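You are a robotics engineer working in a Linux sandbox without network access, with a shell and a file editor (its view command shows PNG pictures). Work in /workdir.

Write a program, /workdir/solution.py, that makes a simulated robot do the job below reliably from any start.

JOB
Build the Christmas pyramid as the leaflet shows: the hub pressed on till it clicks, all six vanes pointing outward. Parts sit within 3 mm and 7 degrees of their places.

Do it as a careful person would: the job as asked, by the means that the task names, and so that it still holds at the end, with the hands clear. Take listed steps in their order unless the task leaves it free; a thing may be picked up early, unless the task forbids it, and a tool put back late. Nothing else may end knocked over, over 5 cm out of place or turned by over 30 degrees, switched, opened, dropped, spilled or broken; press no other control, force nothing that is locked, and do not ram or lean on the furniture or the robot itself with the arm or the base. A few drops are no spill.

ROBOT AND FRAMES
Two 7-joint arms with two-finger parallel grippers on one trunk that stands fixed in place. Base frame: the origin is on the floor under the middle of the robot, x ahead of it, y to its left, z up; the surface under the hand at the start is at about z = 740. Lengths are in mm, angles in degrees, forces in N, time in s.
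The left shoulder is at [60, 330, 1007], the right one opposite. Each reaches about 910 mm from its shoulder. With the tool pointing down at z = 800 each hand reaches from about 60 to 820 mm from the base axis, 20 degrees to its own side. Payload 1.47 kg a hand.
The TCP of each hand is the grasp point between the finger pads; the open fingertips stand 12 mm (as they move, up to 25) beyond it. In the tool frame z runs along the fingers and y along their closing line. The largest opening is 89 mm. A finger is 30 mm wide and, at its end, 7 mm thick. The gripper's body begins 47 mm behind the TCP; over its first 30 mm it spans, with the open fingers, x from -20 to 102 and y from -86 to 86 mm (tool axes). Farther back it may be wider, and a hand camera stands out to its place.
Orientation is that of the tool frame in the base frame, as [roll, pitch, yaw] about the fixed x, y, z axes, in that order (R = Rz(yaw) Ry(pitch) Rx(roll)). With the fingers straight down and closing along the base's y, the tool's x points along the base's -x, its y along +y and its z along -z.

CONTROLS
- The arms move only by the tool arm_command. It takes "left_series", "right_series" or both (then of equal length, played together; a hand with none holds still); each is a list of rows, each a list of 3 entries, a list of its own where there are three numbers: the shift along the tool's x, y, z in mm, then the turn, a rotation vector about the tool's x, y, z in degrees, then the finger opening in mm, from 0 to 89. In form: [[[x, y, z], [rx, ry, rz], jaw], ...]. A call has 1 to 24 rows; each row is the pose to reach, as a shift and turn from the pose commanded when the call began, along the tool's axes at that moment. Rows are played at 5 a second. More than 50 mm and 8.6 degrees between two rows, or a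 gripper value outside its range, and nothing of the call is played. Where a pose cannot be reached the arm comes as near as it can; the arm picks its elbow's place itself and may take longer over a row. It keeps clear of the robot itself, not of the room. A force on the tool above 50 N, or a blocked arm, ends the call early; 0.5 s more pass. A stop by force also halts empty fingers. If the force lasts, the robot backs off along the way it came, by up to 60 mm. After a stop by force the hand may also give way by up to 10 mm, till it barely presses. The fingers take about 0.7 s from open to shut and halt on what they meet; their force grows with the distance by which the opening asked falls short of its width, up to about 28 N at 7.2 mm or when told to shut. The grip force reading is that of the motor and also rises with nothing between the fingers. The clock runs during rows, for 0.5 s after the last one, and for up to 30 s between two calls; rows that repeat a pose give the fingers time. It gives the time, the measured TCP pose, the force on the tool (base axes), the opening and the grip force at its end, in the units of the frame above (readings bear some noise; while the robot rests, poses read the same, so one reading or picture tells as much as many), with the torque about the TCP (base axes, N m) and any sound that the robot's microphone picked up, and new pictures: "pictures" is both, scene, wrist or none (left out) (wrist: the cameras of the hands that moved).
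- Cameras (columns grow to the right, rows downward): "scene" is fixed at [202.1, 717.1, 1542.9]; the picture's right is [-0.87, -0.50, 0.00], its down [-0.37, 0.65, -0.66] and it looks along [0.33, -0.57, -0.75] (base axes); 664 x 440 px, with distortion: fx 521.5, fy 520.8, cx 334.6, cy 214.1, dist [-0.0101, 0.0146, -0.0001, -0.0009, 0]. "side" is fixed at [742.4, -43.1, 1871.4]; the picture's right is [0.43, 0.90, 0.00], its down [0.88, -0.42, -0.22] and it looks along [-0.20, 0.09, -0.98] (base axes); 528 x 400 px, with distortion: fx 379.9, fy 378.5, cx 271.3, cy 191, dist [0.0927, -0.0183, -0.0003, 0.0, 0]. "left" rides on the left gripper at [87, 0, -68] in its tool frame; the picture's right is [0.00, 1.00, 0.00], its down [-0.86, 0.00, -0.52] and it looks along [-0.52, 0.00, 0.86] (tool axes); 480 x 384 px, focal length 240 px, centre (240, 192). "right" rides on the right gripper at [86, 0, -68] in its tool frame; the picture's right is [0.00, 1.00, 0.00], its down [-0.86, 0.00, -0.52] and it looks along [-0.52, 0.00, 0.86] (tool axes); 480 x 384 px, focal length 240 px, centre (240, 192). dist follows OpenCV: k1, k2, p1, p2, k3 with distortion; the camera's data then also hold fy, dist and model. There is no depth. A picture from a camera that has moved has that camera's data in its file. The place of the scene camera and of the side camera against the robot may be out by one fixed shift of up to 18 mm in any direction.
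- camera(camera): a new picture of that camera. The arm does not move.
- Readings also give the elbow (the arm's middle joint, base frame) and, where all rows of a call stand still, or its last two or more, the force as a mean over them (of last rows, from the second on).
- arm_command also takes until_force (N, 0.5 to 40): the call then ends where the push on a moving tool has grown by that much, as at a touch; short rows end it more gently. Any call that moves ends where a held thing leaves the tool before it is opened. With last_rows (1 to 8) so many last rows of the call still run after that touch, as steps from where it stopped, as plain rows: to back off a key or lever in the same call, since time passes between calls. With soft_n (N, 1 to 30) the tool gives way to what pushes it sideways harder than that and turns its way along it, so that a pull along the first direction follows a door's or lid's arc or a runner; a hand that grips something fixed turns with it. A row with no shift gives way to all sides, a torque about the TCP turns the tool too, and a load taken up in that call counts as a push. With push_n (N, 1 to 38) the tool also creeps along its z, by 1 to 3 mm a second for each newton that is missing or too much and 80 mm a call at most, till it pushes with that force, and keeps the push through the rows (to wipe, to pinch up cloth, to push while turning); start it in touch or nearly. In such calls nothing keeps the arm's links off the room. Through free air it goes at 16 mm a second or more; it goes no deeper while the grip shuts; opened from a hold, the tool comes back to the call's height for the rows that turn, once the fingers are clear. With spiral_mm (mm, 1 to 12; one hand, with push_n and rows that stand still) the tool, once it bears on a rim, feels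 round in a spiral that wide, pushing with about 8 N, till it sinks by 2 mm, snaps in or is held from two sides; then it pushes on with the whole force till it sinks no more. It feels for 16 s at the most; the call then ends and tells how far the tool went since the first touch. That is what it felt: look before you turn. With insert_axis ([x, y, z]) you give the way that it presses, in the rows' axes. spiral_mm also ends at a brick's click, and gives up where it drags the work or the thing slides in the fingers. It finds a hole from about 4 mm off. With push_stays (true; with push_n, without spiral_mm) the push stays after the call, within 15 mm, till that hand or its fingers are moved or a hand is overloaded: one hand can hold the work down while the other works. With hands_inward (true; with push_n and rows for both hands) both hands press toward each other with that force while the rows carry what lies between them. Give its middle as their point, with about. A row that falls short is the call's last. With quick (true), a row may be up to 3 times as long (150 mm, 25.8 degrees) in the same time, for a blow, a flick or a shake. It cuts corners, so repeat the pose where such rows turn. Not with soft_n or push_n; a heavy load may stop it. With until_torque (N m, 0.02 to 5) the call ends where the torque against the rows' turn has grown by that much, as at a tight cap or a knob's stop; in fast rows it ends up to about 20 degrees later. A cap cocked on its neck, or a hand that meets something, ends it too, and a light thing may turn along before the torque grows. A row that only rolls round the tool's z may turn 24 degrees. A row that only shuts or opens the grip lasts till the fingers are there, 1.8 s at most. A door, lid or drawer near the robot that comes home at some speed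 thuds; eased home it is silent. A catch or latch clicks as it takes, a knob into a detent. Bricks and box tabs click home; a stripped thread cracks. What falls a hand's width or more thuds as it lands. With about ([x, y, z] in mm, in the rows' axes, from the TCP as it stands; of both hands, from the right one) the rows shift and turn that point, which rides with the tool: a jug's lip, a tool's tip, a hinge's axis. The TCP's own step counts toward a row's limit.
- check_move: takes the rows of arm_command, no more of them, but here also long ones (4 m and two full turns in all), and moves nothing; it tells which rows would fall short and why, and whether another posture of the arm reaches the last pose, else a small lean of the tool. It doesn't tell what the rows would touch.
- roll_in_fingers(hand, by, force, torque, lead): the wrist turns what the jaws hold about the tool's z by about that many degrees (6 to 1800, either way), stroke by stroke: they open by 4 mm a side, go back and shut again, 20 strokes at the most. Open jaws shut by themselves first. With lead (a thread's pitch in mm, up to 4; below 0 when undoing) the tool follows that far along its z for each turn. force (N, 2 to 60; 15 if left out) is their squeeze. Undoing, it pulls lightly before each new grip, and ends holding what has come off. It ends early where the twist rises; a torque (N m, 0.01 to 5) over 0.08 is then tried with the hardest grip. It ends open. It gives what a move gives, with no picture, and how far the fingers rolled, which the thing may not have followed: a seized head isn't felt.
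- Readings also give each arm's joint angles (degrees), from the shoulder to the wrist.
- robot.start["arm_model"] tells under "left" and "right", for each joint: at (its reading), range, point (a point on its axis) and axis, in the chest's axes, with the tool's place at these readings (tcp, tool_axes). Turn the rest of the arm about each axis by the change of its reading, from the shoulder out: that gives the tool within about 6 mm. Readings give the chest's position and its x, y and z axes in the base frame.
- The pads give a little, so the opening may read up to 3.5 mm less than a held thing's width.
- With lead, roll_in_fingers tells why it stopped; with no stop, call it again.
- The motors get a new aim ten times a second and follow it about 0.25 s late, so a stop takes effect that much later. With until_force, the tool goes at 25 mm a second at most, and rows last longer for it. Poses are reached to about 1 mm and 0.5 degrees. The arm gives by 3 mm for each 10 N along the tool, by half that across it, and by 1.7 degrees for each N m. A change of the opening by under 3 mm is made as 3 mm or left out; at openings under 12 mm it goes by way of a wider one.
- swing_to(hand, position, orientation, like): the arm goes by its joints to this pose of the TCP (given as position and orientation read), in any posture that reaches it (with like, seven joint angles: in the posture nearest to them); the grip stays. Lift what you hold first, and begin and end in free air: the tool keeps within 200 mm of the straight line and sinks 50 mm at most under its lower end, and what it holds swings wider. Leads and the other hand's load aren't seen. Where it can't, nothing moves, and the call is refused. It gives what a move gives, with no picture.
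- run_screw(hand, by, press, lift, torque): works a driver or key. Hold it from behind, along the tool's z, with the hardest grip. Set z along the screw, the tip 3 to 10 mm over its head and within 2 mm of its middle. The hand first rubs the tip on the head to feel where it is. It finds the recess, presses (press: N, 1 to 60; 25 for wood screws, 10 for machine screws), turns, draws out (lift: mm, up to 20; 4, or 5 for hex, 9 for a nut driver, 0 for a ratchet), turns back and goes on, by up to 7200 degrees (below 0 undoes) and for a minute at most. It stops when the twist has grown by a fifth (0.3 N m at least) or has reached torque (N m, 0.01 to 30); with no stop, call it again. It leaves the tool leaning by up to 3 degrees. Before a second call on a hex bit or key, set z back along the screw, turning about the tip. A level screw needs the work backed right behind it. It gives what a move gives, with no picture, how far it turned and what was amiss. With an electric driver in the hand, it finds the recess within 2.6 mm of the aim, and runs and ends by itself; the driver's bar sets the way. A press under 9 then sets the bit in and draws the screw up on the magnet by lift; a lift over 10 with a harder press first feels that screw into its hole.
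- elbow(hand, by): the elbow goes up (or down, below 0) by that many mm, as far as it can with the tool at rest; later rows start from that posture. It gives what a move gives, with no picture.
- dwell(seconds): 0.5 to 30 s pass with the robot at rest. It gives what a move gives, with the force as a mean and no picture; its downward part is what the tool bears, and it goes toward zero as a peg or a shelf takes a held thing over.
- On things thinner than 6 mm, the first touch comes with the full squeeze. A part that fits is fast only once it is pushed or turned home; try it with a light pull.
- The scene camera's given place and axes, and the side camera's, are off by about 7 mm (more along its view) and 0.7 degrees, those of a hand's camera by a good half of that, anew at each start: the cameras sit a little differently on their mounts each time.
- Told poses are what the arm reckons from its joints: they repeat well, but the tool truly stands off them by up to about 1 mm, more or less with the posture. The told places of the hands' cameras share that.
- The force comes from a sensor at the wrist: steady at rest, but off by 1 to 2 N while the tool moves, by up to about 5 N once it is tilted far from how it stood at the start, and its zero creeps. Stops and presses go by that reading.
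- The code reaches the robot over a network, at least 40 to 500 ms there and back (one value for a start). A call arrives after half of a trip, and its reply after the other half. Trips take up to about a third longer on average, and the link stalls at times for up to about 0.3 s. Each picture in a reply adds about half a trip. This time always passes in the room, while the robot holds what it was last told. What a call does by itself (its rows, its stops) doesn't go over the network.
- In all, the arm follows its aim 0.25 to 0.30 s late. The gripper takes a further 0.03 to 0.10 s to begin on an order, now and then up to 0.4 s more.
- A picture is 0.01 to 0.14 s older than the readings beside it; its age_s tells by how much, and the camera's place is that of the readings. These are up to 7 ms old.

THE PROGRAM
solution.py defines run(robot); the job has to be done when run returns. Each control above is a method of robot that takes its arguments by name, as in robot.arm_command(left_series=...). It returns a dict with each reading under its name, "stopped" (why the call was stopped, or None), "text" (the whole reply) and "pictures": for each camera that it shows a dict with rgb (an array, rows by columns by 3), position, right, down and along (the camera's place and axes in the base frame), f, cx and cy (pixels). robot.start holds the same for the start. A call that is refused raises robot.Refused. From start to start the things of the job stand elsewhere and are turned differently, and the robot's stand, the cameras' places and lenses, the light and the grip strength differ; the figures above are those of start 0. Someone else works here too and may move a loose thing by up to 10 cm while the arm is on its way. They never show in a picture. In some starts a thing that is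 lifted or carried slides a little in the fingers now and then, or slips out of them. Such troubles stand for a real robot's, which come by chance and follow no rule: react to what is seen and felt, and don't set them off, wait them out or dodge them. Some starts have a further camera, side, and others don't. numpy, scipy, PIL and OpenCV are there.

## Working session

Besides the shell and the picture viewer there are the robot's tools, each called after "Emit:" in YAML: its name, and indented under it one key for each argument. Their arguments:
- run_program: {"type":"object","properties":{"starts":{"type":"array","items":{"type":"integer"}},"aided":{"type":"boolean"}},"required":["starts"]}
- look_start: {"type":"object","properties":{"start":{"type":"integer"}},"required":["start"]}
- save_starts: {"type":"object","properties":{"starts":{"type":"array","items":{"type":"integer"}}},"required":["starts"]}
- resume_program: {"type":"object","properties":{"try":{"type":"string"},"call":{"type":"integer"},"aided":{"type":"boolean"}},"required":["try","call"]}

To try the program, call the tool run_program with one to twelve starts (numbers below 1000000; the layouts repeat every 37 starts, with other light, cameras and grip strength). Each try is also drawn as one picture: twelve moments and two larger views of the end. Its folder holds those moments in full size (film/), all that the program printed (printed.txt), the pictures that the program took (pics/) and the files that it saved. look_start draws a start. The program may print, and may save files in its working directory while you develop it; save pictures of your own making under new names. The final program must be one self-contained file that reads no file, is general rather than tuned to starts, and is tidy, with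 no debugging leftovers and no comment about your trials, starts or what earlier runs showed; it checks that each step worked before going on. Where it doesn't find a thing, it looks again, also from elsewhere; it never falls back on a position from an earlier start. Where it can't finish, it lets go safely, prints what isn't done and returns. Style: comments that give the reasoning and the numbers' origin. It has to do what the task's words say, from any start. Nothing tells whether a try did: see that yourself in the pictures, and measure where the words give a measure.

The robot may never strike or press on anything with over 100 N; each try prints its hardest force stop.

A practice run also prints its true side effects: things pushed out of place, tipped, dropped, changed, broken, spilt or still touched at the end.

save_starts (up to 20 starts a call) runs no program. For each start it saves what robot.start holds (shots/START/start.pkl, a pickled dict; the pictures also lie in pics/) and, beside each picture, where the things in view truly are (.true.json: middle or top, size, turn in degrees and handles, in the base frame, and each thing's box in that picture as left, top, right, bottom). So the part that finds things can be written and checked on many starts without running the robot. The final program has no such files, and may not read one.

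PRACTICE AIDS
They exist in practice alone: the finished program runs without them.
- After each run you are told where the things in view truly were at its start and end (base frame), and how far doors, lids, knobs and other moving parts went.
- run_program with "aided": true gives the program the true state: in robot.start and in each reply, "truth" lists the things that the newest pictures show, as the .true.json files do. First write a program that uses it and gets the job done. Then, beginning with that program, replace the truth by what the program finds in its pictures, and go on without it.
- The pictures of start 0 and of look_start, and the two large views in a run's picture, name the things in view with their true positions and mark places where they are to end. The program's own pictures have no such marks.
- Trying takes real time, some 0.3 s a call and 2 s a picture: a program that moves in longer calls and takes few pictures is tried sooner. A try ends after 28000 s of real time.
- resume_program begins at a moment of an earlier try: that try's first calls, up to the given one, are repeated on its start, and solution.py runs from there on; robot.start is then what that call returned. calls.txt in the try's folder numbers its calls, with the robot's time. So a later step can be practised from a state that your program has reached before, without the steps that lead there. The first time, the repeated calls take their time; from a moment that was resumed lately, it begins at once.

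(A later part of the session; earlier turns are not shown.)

```bash
cd /workdir; cat > lib0.py <<'E'
import numpy as np, pickle, time
from scipy.spatial.transform import Rotation as Rot
import cv2
def rpy(o): return Rot.from_euler('xyz',o,degrees=True).as_matrix()
def rv(v): return Rot.from_rotvec(np.radians(np.asarray(v,float))).as_matrix()
DOWN=np.diag([-1.,1,-1])
def down(yaw=0,pitch=0,roll=0):
    return rv([0,0,yaw])@rv([0,-pitch,0])@rv([roll,0,0])@DOWN
class Arm:
    def __init__(s,robot,side):
        s.r=robot;s.side=side;s.take(robot.start);s.cp=s.p.copy();s.cR=s.R.copy();s.jaw=89
    def take(s,r):
        s.last=r
        s.p=np.array(r[s.side+'_position'],float);s.R=rpy(r[s.side+'_orientation']);s.w=r[s.side+'_width'];s.f=np.array(r[s.side+'_force']);s.q=r[s.side+'_joint angles']
    def move(s,p=None,R=None,jaw=None,step=45,rstep=8,pic=None,hold=0,**kw):
        p=s.cp if p is None else np.array(p,float);R=s.cR if R is None else R
        if jaw is not None: s.jaw=jaw
        w=Rot.from_matrix(s.cR.T@R).as_rotvec()
        n=int(max(1,np.ceil(np.linalg.norm(p-s.cp)/step),np.ceil(np.degrees(np.linalg.norm(w))/rstep)))
        P=[(s.cp+(p-s.cp)*(i+1)/n,s.cR@Rot.from_rotvec(w*(i+1)/n).as_matrix()) for i in range(n)]
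        P+=[P[-1]]*hold
        while P:
            k=min(len(P),20); c,P=P[:k],P[k:]
            rows=[[(s.cR.T@(a-s.cp)).tolist(),np.degrees(Rot.from_matrix(s.cR.T@b).as_rotvec()).tolist(),s.jaw] for a,b in c]
            r=s.r.arm_command(**{s.side+'_series':rows},pictures=(pic if pic and not P else 'none'),**kw)
            s.take(r); s.cp,s.cR=c[-1]
            if r['stopped']:
                print('STOP',r['stopped']); s.cp,s.cR=s.p.copy(),s.R.copy(); break
        return r
    def campose(s,target,dist,R):
        return np.array(target,float)-R@(np.array([87,0,-68])+dist*np.array([-.517,0,.856]))
E
cat lib0.py > solution.py; cat >> solution.py <<'E'
def run(robot):
    L=Arm(robot,'left');Rr=Arm(robot,'right')
    shots={}
    def look(a,name,t,d,R):
        p=a.campose(t,d,R)
        if np.linalg.norm(p[:2]-a.cp[:2])>60:
            a.move([a.cp[0],a.cp[1],max(a.cp[2],1000)])
            a.move([p[0],p[1],max(p[2],1000)],R)
        r=a.move(p,R,pic='wrist',hold=1)
        print(name,np.round(p),a.p,np.degrees(Rot.from_matrix(a.R.T@R).magnitude()),r['t'],a.q)
        shots[name]=dict(r['pictures'][a.side],tp=a.p,tR=a.R)
        return r
    Rr.move([400,-350,1070])
    r=look(L,'leaf0',[850,130,880],330,down(-10,25));print(r['text'])
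    for k,(y,z) in enumerate([(230,930),(130,930),(30,930),(30,830),(130,830),(230,830)]):
        look(L,f'leaf{k+1}',[850+(z-880)*.6,y,z],200,down(-10,25))
    look(L,'base',[608,77,760],200,down(0,-10))
    look(L,'base2',[608,77,760],200,down(0,20))
    look(L,'bar',[423,50,750],170,down(0,-10))
    look(L,'fir',[476,123,770],150,down(0,20))
    look(L,'firl',[627,206,750],170,down(90,-10))
    look(L,'board',[500,330,800],300,down(0,0))
    look(L,'spin',[617,450,850],250,down(0,20))
    L.move([400,400,1070],down())
    look(Rr,'hub',[420,-200,760],160,down(0,-10))
    look(Rr,'hub2',[420,-200,760],160,down(0,20))
    look(Rr,'v1',[426,-116,749],150,down(0,-10))
    look(Rr,'v2',[426,-116,749],150,down(0,20))
    look(Rr,'v3',[426,-116,749],150,down(70,10))
    look(Rr,'v4',[635,-110,760],150,down(0,0))
    look(Rr,'v5',[635,-110,760],150,down(-40,20))
    look(Rr,'dark',[620,-240,760],260,down(0,-10))
    pickle.dump(shots,open('shots.pkl','wb'))
E
```

```text
(no output)
```

Emit:
run_program:
  starts: [0]
  aided: true

```text
start 0: the program ran to its end; ended at 86 s after 56 calls; force stops 0; side effects: none; picture: runs/003_start0/film.png
truly, at the start (base frame, mm): pyramid base middle [608.0, 77.0, 760.0], turned -94.0 degrees; platter spindle middle [617.0, 450.0, 833.0], turned -9.0 degrees; little fir middle [476.0, 123.0, 770.0], turned 63.0 degrees; little fir middle [627.0, 206.0, 751.0], turned 178.0 degrees; little fir middle [432.0, 195.0, 770.0], turned -3.0 degrees; turned post middle [527.0, 342.0, 822.0], turned -94.0 degrees; turned post middle [523.0, 282.0, 822.0], turned -94.0 degrees; red bridge bar middle [423.0, 50.0, 748.0], turned -90.0 degrees; red candle middle [422.0, 410.0, 781.0], turned -94.0 degrees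; red candle middle [418.0, 350.0, 781.0], turned -94.0 degrees; red candle middle [413.0, 290.0, 781.0], turned -94.0 degrees; red candle middle [477.0, 406.0, 781.0], turned -94.0 degrees; wooden vane middle [426.0, -116.0, 749.0], turned 72.0 degrees; wooden vane middle [368.0, -41.0, 749.0], turned 84.0 degrees; wooden vane middle [635.0, -110.0, 760.0], turned -129.0 degrees; wooden vane middle [585.0, -360.0, 760.0], turned 28.0 degrees
truly, at the end (base frame, mm): pyramid base middle [608.0, 77.0, 760.0], turned -94.0 degrees; platter spindle middle [617.0, 450.0, 833.0], turned -9.0 degrees; little fir middle [476.0, 123.0, 770.0], turned 63.0 degrees; little fir middle [627.0, 206.0, 751.0], turned 178.0 degrees; little fir middle [432.0, 195.0, 770.0], turned -3.0 degrees; turned post middle [527.0, 342.0, 822.0], turned -94.0 degrees; turned post middle [523.0, 282.0, 822.0], turned -94.0 degrees; red bridge bar middle [423.0, 50.0, 748.0], turned -90.0 degrees; red candle middle [422.0, 410.0, 781.0], turned -94.0 degrees; red candle middle [418.0, 350.0, 781.0], turned -94.0 degrees; red candle middle [413.0, 290.0, 781.0], turned -94.0 degrees; red candle middle [477.0, 406.0, 781.0], turned -94.0 degrees; wooden vane middle [426.0, -116.0, 749.0], turned 72.0 degrees; wooden vane middle [368.0, -41.0, 749.0], turned 84.0 degrees; wooden vane middle [635.0, -110.0, 760.0], turned -129.0 degrees; wooden vane middle [585.0, -360.0, 760.0], turned 28.0 degrees
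xes: [[1.0, 0.0, 0.0], [0.0, 1.0, 0.0], [0.0, 0.0, 1.0]]
leaf1 [ 822.  240. 1017.] [ 822.5  239.8 1016.8] 0.18192103009275126 8.8 [-6.6, 47.6, 26.6, 51.6, -21.6, 59.5, -175.3]
leaf2 [ 822.  140. 1017.] [ 821.9  140.2 1016.2] 0.1999999999999962 13.4 [6.8, 56.3, 23.8, 35.0, -24.5, 66.5, -168.8]
leaf3 [ 822.   40. 1017.] [ 820.6  118.5 1016. ] 0.20751775029090463 16.4 [12.6, 61.5, 16.7, 24.2, -19.1, 70.5, -170.0]
leaf4 [762.  40. 917.] [760.2 118.5 916.1] 0.2236067750451248 18.1 [-0.4, 40.7, 24.5, 79.8, -28.9, 39.8, -156.0]
leaf5 [762. 140. 917.] [761.1 218.3 915.6] 0.20751775029090463 21.8 [-12.2, 36.5, 26.8, 87.7, -24.8, 35.5, -166.3]
leaf6 [762. 240. 917.] [760.2 317.9 915.7] 0.1074599119676469 25.4 [-31.2, 38.7, 39.7, 89.8, -31.1, 36.6, -171.9]
base [610.  77. 864.] [607.9 155.6 863.7] 0.2588054850306472 29.7 [-13.0, 40.4, 40.4, 85.4, -22.2, 73.1, -149.4]
base2 [557.  77. 851.] [555.4 155.6 850.9] 0.2828426406755678 31.3 [-18.6, 13.9, 38.4, 130.1, -38.4, 24.0, -128.9]
bar [436.  50. 826.] [433.5 128.  826.1] 0.100000000000002 35.9 [-19.7, 14.6, 47.2, 128.4, -7.9, 50.9, -147.0]
fir [464. 123. 830.] [462.4 201.1 829.4] 0.28191979573393716 40.4 [-26.4, -3.5, 43.9, 153.2, -21.0, 11.0, -142.2]
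firl [627. 219. 826.] [625.1 296.9 825.9] 0.1628184315498269 46.5 [-21.3, 30.0, 24.3, 104.2, -2.3, 48.1, -88.3]
board [432. 330. 989.] [430.3 408.4 988.2] 0.14142134726243263 52.2 [40.5, -27.3, -45.4, 131.2, -20.3, 69.9, -174.2]
spin [527. 450. 973.] [525.5 528.1 972.2] 0.29825744266609716 55.5 [65.4, -46.2, -77.7, 124.3, -50.8, 55.0, -169.9]
hub [ 436. -200.  827.] [ 435.9 -200.4  827.5] 0.12855751236208443 60.7 [43.2, 6.5, -25.8, 133.5, 7.6, 50.4, -168.1]
hub2 [ 400. -200.  826.] [ 400.1 -199.4  826.8] 0.09999999999999575 62.4 [32.5, -12.4, -15.1, 162.5, -41.6, 13.6, -123.6]
v1 [ 446. -116.  807.] [ 445.3 -116.3  806.8] 0.2518701272085808 67.0 [51.5, 16.3, -24.9, 125.5, 14.6, 49.5, -163.6]
v2 [ 414. -116.  809.] [ 413.6 -115.5  809.3] 0.11471527750022596 68.6 [62.8, 0.7, -32.7, 151.6, -43.0, 14.0, -109.0]
v3 [ 426. -117.  810.] [ 425.4 -117.   810.1] 0.1628184315498241 73.2 [-59.7, 59.2, 87.7, 138.9, -71.1, 55.8, -175.3]
v4 [ 644. -110.  820.] [ 643.8 -109.6  819.6] 0.1731546681208636 78.9 [-24.3, 68.6, 74.9, 82.1, -66.2, 79.1, -127.4]
v5 [ 626. -102.  820.] [ 625.4 -102.3  820.2] 0.14142134726243824 80.9 [-21.5, 56.6, 67.5, 96.7, -77.2, 72.9, -71.4]
dark [ 600. -240.  920.] [ 599.9 -239.8  920.4] 0.12855751236208443 85.8 [-42.9, 61.9, 86.6, 85.8, -54.9, 96.4, -138.0]
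```

```bash
cd /workdir; ls runs/003_start0 runs/003_start0/pics; cat runs/003_start0/printed.txt | head -30; head -20 runs/003_start0/calls.txt; cat > mont.py <<'E'
import pickle,sys,cv2,numpy as np
def mont(ims,out,cols=3,sc=1.3):
    ims=[cv2.resize(i,None,fx=sc,fy=sc,interpolation=cv2.INTER_CUBIC) for i in ims]
    h=max(i.shape[0] for i in ims);w=max(i.shape[1] for i in ims)
    ims=[cv2.copyMakeBorder(i,0,h-i.shape[0],0,w-i.shape[1],0) for i in ims]
    while len(ims)%cols: ims.append(ims[0]*0)
    cv2.imwrite(out,np.vstack([np.hstack(ims[i:i+cols]) for i in range(0,len(ims),cols)]))
if __name__=='__main__':
    s=pickle.load(open(sys.argv[1],'rb'))
    rot=len(sys.argv)>5
    ims=[s[k]['rgb'][:,:,::-1].copy() for k in sys.argv[2].split(',')]
    if rot: ims=[i[::-1,::-1].copy() for i in ims]
    mont(ims,'v/a.png',int(sys.argv[3]),float(sys.argv[4]))
E
python3 mont.py runs/003_start0/shots.pkl leaf1,leaf2,leaf6,leaf4 2 2 r
```

```text
runs/003_start0:
calls.txt
film
film.png
pics
printed.txt
shots.pkl
solution.py

runs/003_start0/pics:
000_left.json
000_left.png
000_right.json
000_right.png
000_scene.json
000_scene.png
000_side.json
000_side.png
004_left.json
004_left.png
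008_left.json
008_left.png
012_left.json
012_left.png
015_left.json
015_left.png
016_left.json
016_left.png
020_left.json
020_left.png
024_left.json
024_left.png
027_left.json
027_left.png
029_left.json
029_left.png
032_left.json
032_left.png
036_left.json
036_left.png
040_left.json
040_left.png
044_left.json
044_left.png
048_left.json
048_left.png
053_right.json
053_right.png
054_right.json
054_right.png
058_right.json
058_right.png
059_right.json
059_right.png
060_right.json
060_right.png
064_right.json
064_right.png
066_right.json
066_right.png
070_right.json
070_right.png
leaf0 [ 686.  159. 1039.] [ 685.8  158.6 1039.3] 0.1467372198712106 5.6 [27.9, 15.6, -13.6, 95.0, 1.8, 44.8, -175.3]
t: 5.6
left_position: [685.8, 158.6, 1039.3]
left_orientation: [-179.9, 25.1, 170.1]
left_force: [-0.3, 0.4, 0.6]
left_mean force: [-0.4, 0.38, 0.59]
left_moment: [-0.04, 0.0, -0.01]
left_width: 88.7
left_grasp_force: 0.1
left_joint angles: [27.9, 15.6, -13.6, 95.0, 1.8, 44.8, -175.3]
left_elbow: [178.9, 281.1, 1276.0]
right_position: [399.8, -350.2, 1070.1]
right_orientation: [-180.0, 0.0, -180.0]
right_force: [-0.4, 0.1, -0.3]
right_mean force: [-0.13, 0.4, -0.26]
right_moment: [-0.01, -0.07, 0.01]
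right_width: 88.7
right_grasp_force: 0.1
right_joint angles: [36.5, -32.2, -29.7, 125.0, -15.4, 83.9, -167.6]
right_elbow: [-19.1, -421.0, 1278.9]
left joints allow a turn about the tool's z of: [0.0, -360.0]
chest position: [-0.1, -0.1, 1007.1]
chest axes: [[1.0, 0.0, 0.0], [0.0, 1.0, 0.0], [0.0, 0.0, 1.0]]
leaf1 [ 822.  240. 1017.] [ 822.5  239.8 1016.8] 0.18192103009275126 8.8 [-6.6, 47.6, 26.6, 51.6, -21.6, 59.5, -175.3]
leaf2 [ 822.  140. 1017.] [ 821.9  140.2 1016.2] 0.1999999999999962 13.4 [6.8, 56.3, 23.8, 35.0, -24.5, 66.5, -168.8]
leaf3 [ 822.   40. 1017.] [ 820.6  118.5 1016. ] 0.20751775029090463 16.4 [12.6, 61.5, 16.7, 24.2, -19.1, 70.5, -170.0]
leaf4 [762.  40. 917.] [760.2 118.5 916.1] 0.2236067750451248 18.1 [-0.4, 40.7, 24.5, 79.8, -28.9, 39.8, -156.0]
leaf5 [762. 140. 917.] [761.1 218.3 915.6] 0.20751775029090463 21.8 [-12.2, 36.5, 26.8, 87.7, -24.8, 35.5, -166.3]
leaf6 [762. 240. 917.] [760.2 317.9 915.7] 0.1074599119676469 25.4 [-31.2, 38.7, 39.7, 89.8, -31.1, 36.6, -171.9]
base [610.  77. 864.] [607.9 155.6 863.7] 0.2588054850306472 29.7 [-13.0, 40.4, 40.4, 85.4, -22.2, 73.1, -149.4]
1 1.8 s arm_command
2 2.6 s arm_command
3 4.6 s arm_command
4 5.6 s arm_command
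5 6.4 s arm_command
6 7.8 s arm_command
7 8.8 s arm_command
8 9.7 s arm_command
9 11.7 s arm_command
10 13.4 s arm_command
11 14.3 s arm_command
12 15.4 s arm_command
13 16.4 s arm_command
14 18.1 s arm_command
15 19.3 s arm_command
16 20.6 s arm_command
17 21.8 s arm_command
18 23.0 s arm_command
19 24.2 s arm_command
20 25.4 s arm_command
```

View /workdir/v/a.png

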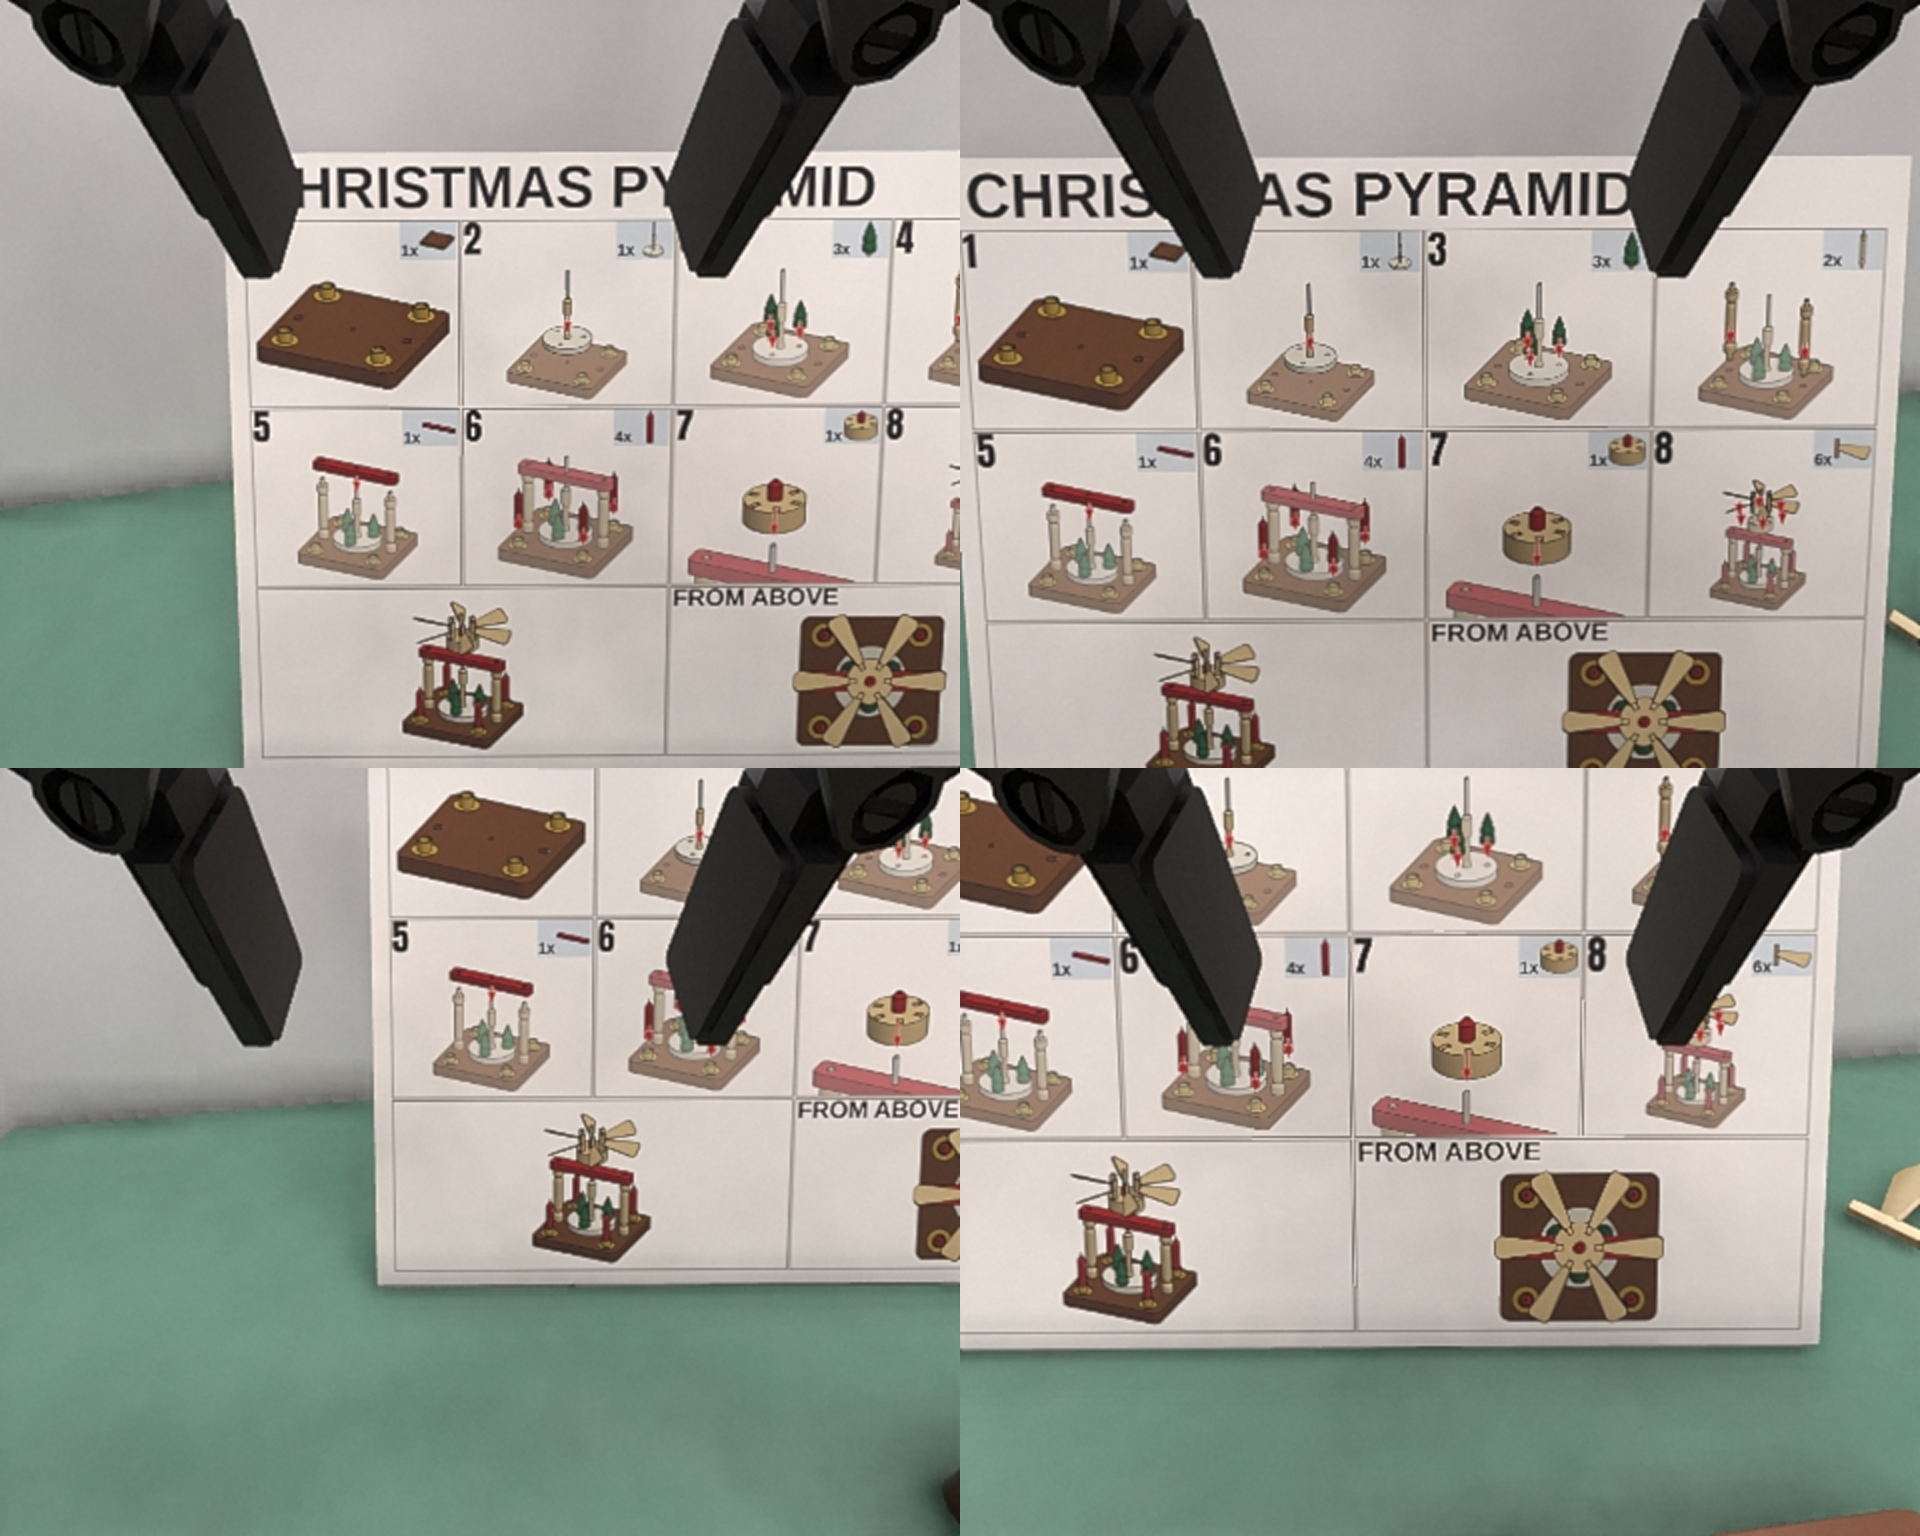

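```bash
cd /workdir; python3 mont.py runs/003_start0/shots.pkl hub,hub2,v1,v2,v3,v4 3 1.4 r; cp v/a.png v/b.png;  python3 mont.py runs/003_start0/shots.pkl v5,dark,base,base2,bar,fir,firl,board,spin 3 1.3 r
```

```text
(no output)
```

View /workdir/v/b.png

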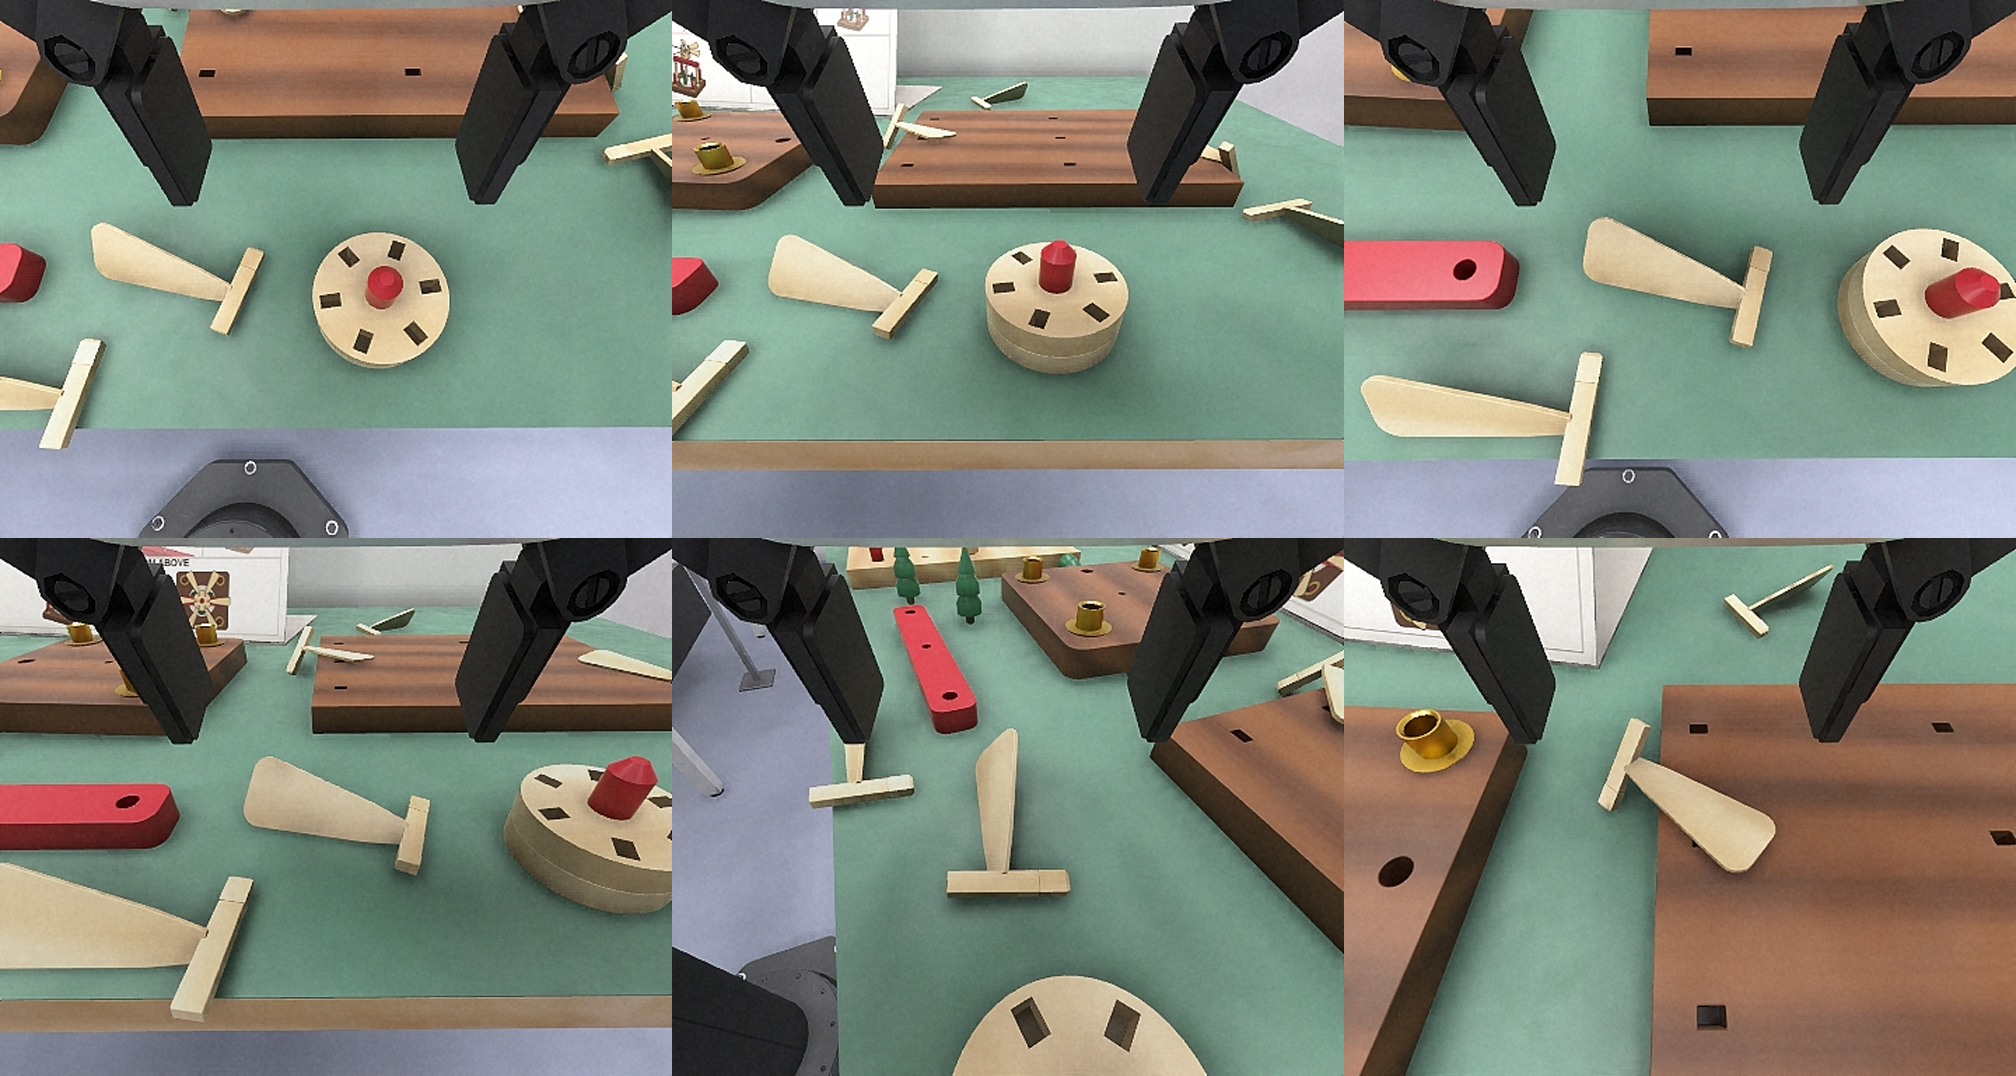

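View /workdir/v/a.png

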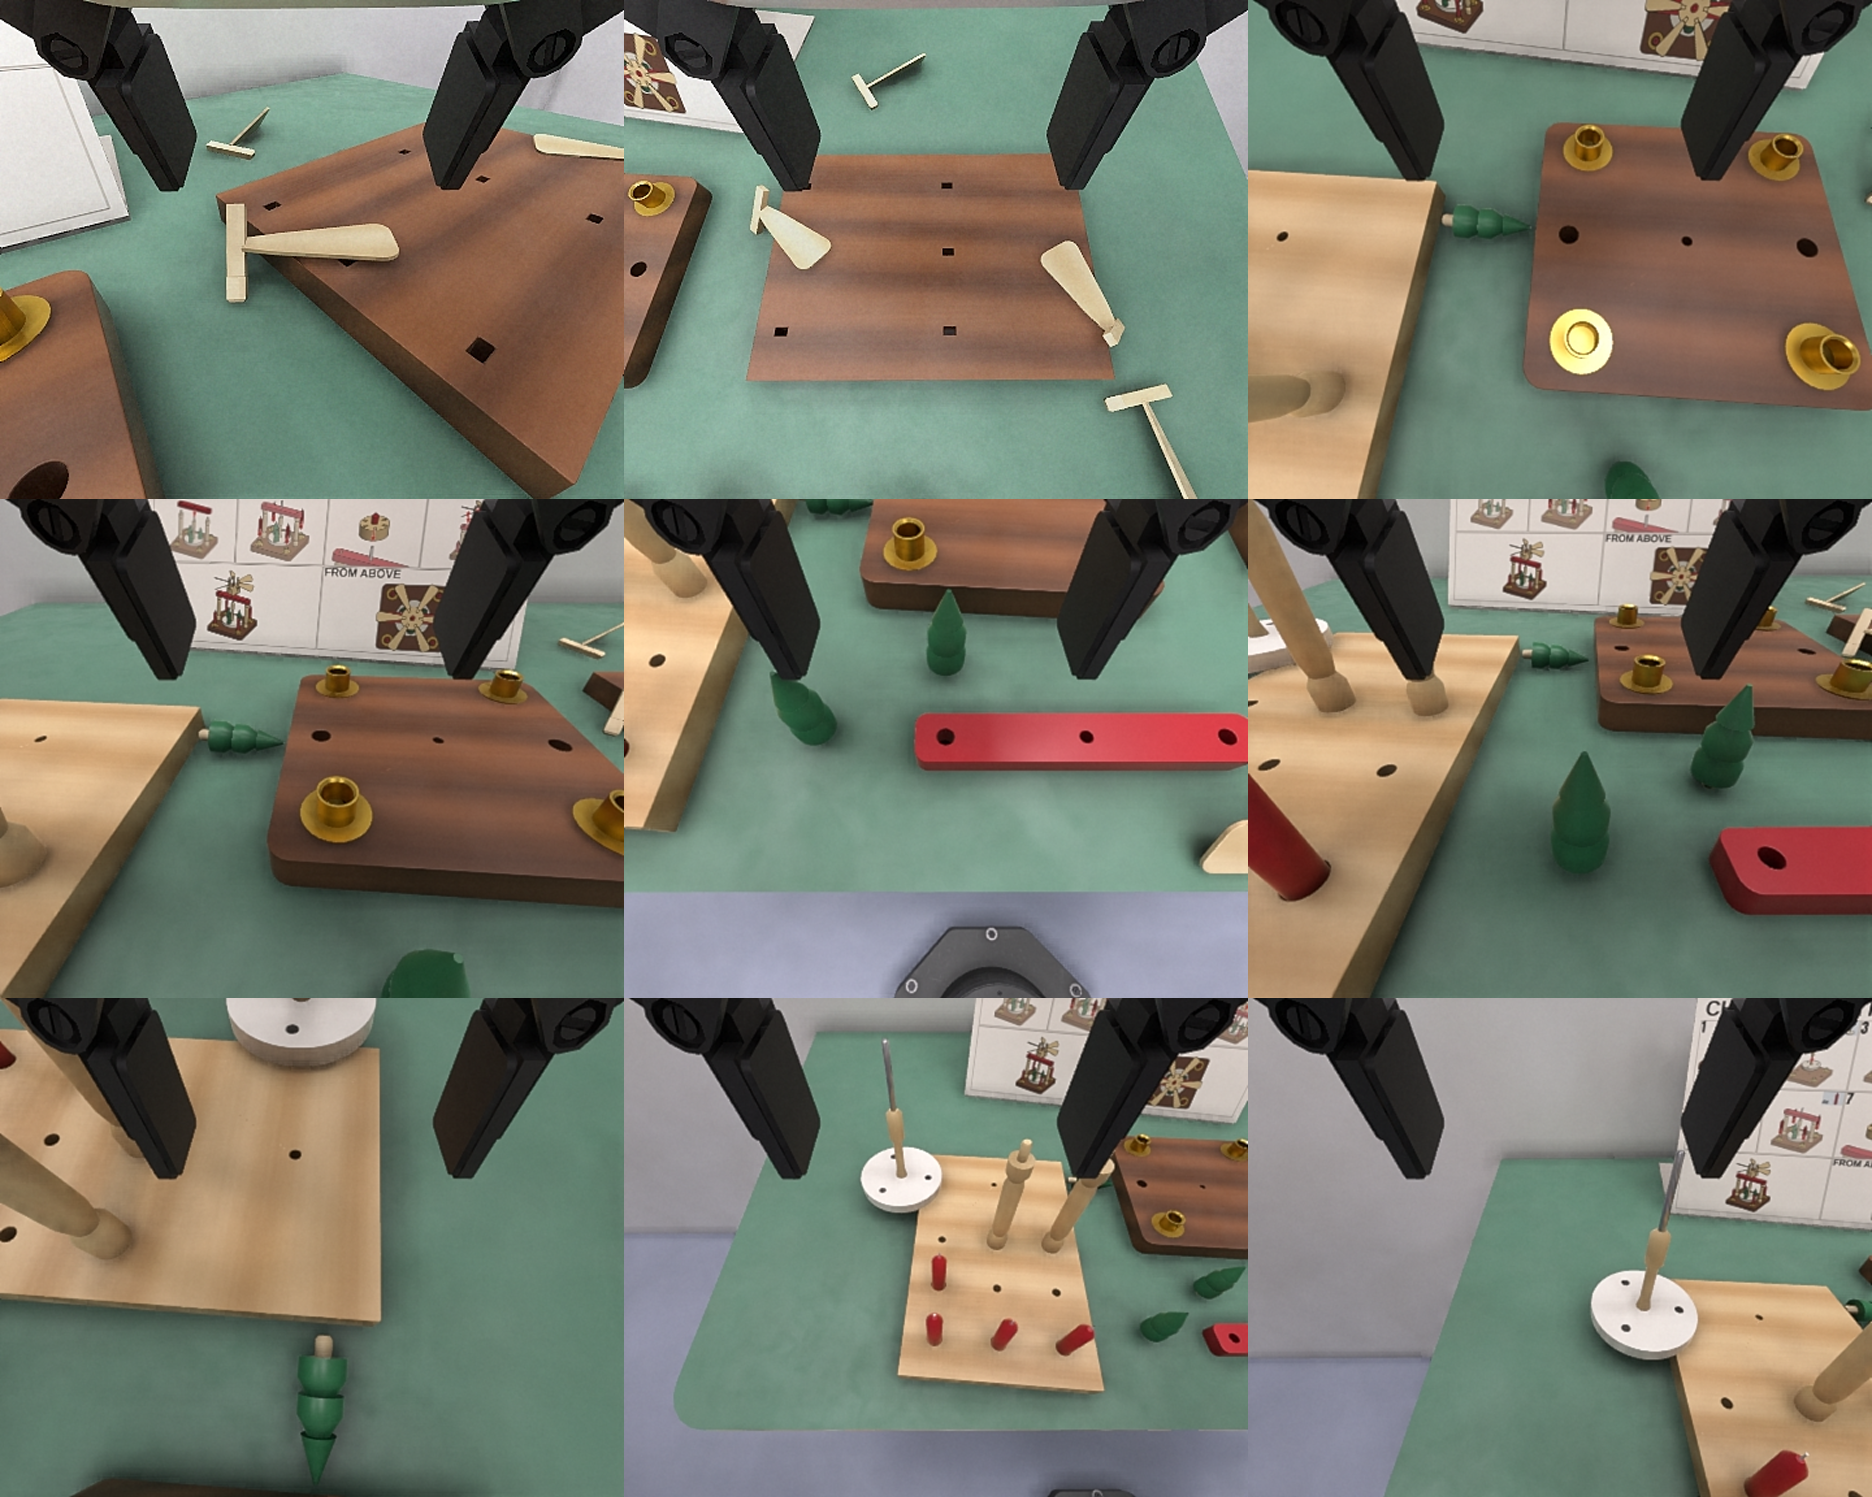

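```bash
cd /workdir; python3 -c "
import pickle,numpy as np
from lib0 import *
np.set_printoptions(precision=1,suppress=True)
for i in range(37):
    s=pickle.load(open(f'shots/{i}/start.pkl','rb'))
    o=[]
    for a in('left','right'):
        p=s['pictures'][a];R=rpy(s[a+'_orientation']);t=R.T@(p['position']-s[a+'_position']);C=R.T@np.c_[p['right'],p['down'],p['along']]
        o.append(f\"{t} {np.degrees(Rot.from_matrix(C).as_rotvec())} f{p['f']} {p['cx']} {p['cy']} {'dist' in p} {p['rgb'].shape[0]}\")
    if i<14: print(i,s['chest position'],s['left_position'],s['right_position'],'side' in s['pictures'],o[0],o[1],s['arm_model']['left']['point'][0])
    else: print(i,s['chest position'],'side' in s['pictures'],p['f'],'dist' in p)
from mont import mont
import cv2
for k in range(2):
  mont([cv2.imread(f'shots/{i}/pics/000_side.png') for i in range(k*20,min(37,k*20+20))],f'v/s{k}.png',5,0.76)
"
```

```text
0 [-0.1, -0.1, 1007.1] [461.6, 215.1, 1064.4] [374.9, -113.0, 1070.2] True [ 86.1  -0.7 -68. ] [-24.4 -24.5  87.6] f239.9 240.0 192.0 False 384 [ 87.4   0.2 -67.6] [-24.3 -24.5  87.6] f239.9 240.0 192.0 False 384 [60.0, 330.0, 0.0]
1 [0.1, -0.0, 1007.0] [413.7, 207.5, 1054.6] [372.2, -122.4, 1077.7] True [ 86.3  -0.9 -67.7] [-24.3 -24.4  87.8] f239.9 240.0 192.0 False 384 [ 90.9   0.8 -65.6] [-24.3 -24.4  87.8] f239.9 240.0 192.0 False 384 [60.0, 330.0, 0.0]
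2 [0.0, -0.0, 1007.1] [442.2, 136.5, 1035.4] [419.7, -195.2, 1017.4] True [ 87.6  -0.2 -67.9] [-24.4 -24.3  87.6] f239.9 240.0 192.0 False 384 [ 85.5   0.7 -67.6] [-24.4 -24.4  87.7] f239.9 240.0 192.0 False 384 [60.0, 330.0, 0.0]
3 [0.1, 0.0, 1006.9] [415.6, 202.8, 1088.1] [448.6, -113.1, 1016.7] True [ 86.9   0.6 -68.2] [-24.4 -24.5  87.5] f239.9 240.0 192.0 False 384 [ 85.8  -0.2 -67.9] [-24.4 -24.5  87.6] f239.9 240.0 192.0 False 384 [60.0, 330.0, 0.0]
4 [-0.0, 0.1, 1006.8] [380.6, 91.4, 1073.7] [430.6, -253.9, 1091.1] True [ 85.9  -0.3 -67.9] [-24.5 -24.4  87.5] f239.9 240.0 192.0 False 384 [ 87.2  -0.2 -67.6] [-24.4 -24.3  87.5] f239.9 240.0 192.0 False 384 [60.0, 330.0, 0.0]
5 [-0.0, -0.1, 1006.9] [354.9, 601.0, 1081.3] [373.1, -119.2, 1068.1] True [ 86.7  -0.7 -67.8] [-24.3 -24.4  87.6] f239.9 240.0 192.0 False 384 [ 86.8   0.7 -67.5] [-24.3 -24.4  87.6] f239.9 240.0 192.0 False 384 [60.0, 330.0, 0.0]
6 [0.1, -0.0, 1007.0] [426.2, 179.1, 1002.5] [482.8, -232.6, 994.9] True [ 85.5  -0.2 -68. ] [-24.3 -24.4  87.5] f239.9 240.0 192.0 False 384 [ 88.5   0.1 -67. ] [-24.4 -24.5  87.6] f239.9 240.0 192.0 False 384 [60.0, 330.0, 0.0]
7 [-0.1, -0.1, 1007.0] [443.9, 269.7, 1064.1] [440.3, -142.4, 1064.0] True [ 87.2   0.4 -67.9] [-24.5 -24.5  87.5] f239.9 240.0 192.0 False 384 [ 85.6   0.1 -67.8] [-24.4 -24.5  87.6] f239.9 240.0 192.0 False 384 [60.0, 330.0, 0.0]
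8 [-0.0, -0.1, 1007.0] [410.6, 213.6, 1034.9] [433.3, -163.2, 992.5] True [ 87.3  -0.1 -67.8] [-24.4 -24.4  87.6] f239.9 240.0 192.0 False 384 [ 85.8   1.  -67.7] [-24.5 -24.4  87.7] f239.9 240.0 192.0 False 384 [60.0, 330.0, 0.0]
9 [-0.1, 0.1, 1007.1] [387.0, 253.5, 1090.9] [451.3, -103.5, 1011.4] True [ 87.5   0.4 -68. ] [-24.5 -24.3  87.6] f239.9 240.0 192.0 False 384 [ 84.8   0.5 -66.5] [-24.5 -24.3  87.6] f239.9 240.0 192.0 False 384 [60.0, 330.0, 0.0]
10 [-0.1, -0.2, 1007.0] [586.9, 305.5, 1007.3] [575.8, -244.8, 987.3] True [ 85.8   0.1 -68.1] [-24.3 -24.4  87.5] f239.9 240.0 192.0 False 384 [ 89.7  -0.1 -66.2] [-24.4 -24.4  87.6] f239.9 240.0 192.0 False 384 [60.0, 330.0, 0.0]
11 [0.0, -0.1, 1007.0] [417.3, 199.6, 1051.0] [371.6, -123.8, 1070.0] True [ 86.8  -0.7 -68. ] [-24.4 -24.3  87.5] f239.9 240.0 192.0 False 384 [ 86.6   0.6 -67.4] [-24.4 -24.4  87.5] f239.9 240.0 192.0 False 384 [60.0, 330.0, 0.0]
12 [0.1, 0.1, 1007.0] [408.5, 217.0, 1032.1] [455.8, -80.8, 987.4] True [ 86.1  -0.  -68.2] [-24.3 -24.4  87.5] f239.9 240.0 192.0 False 384 [ 87.1  -0.  -67.7] [-24.3 -24.5  87.6] f239.9 240.0 192.0 False 384 [60.0, 330.0, 0.0]
13 [0.1, -0.1, 1007.2] [386.5, 60.0, 1082.3] [384.8, -256.9, 1084.0] True [ 86.4   1.  -68. ] [-24.4 -24.4  87.6] f239.9 240.0 192.0 False 384 [ 86.3  -1.1 -67.7] [-24.4 -24.5  87.7] f239.9 240.0 192.0 False 384 [60.0, 330.0, 0.0]
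14 [0.0, 0.0, 1007.1] True 239.9 False
15 [-0.0, -0.1, 1006.9] True 239.9 False
16 [-0.1, 0.1, 1007.0] True 239.9 False
17 [-0.0, -0.0, 1006.8] True 239.9 False
18 [-0.1, 0.1, 1007.0] True 239.9 False
19 [0.1, 0.1, 1007.1] True 239.9 False
20 [0.2, 0.1, 1006.9] True 239.9 False
21 [0.0, -0.1, 1006.9] True 239.9 False
22 [-0.0, 0.0, 1007.0] True 239.9 False
23 [-0.1, 0.1, 1006.9] True 239.9 False
24 [-0.1, 0.2, 1007.0] True 239.9 False
25 [-0.1, 0.0, 1007.0] True 239.9 False
26 [-0.1, -0.2, 1006.9] True 239.9 False
27 [-0.0, 0.1, 1007.1] True 239.9 False
28 [-0.1, 0.2, 1007.1] True 239.9 False
29 [-0.0, 0.1, 1006.9] True 239.9 False
30 [0.1, 0.2, 1007.1] True 239.9 False
31 [0.1, 0.0, 1006.9] True 239.9 False
32 [-0.0, -0.1, 1007.1] True 239.9 False
33 [-0.1, 0.0, 1006.8] True 239.9 False
34 [-0.1, 0.0, 1007.1] True 239.9 False
35 [-0.0, -0.1, 1006.9] True 239.9 False
36 [0.0, -0.1, 1007.3] True 239.9 False
```

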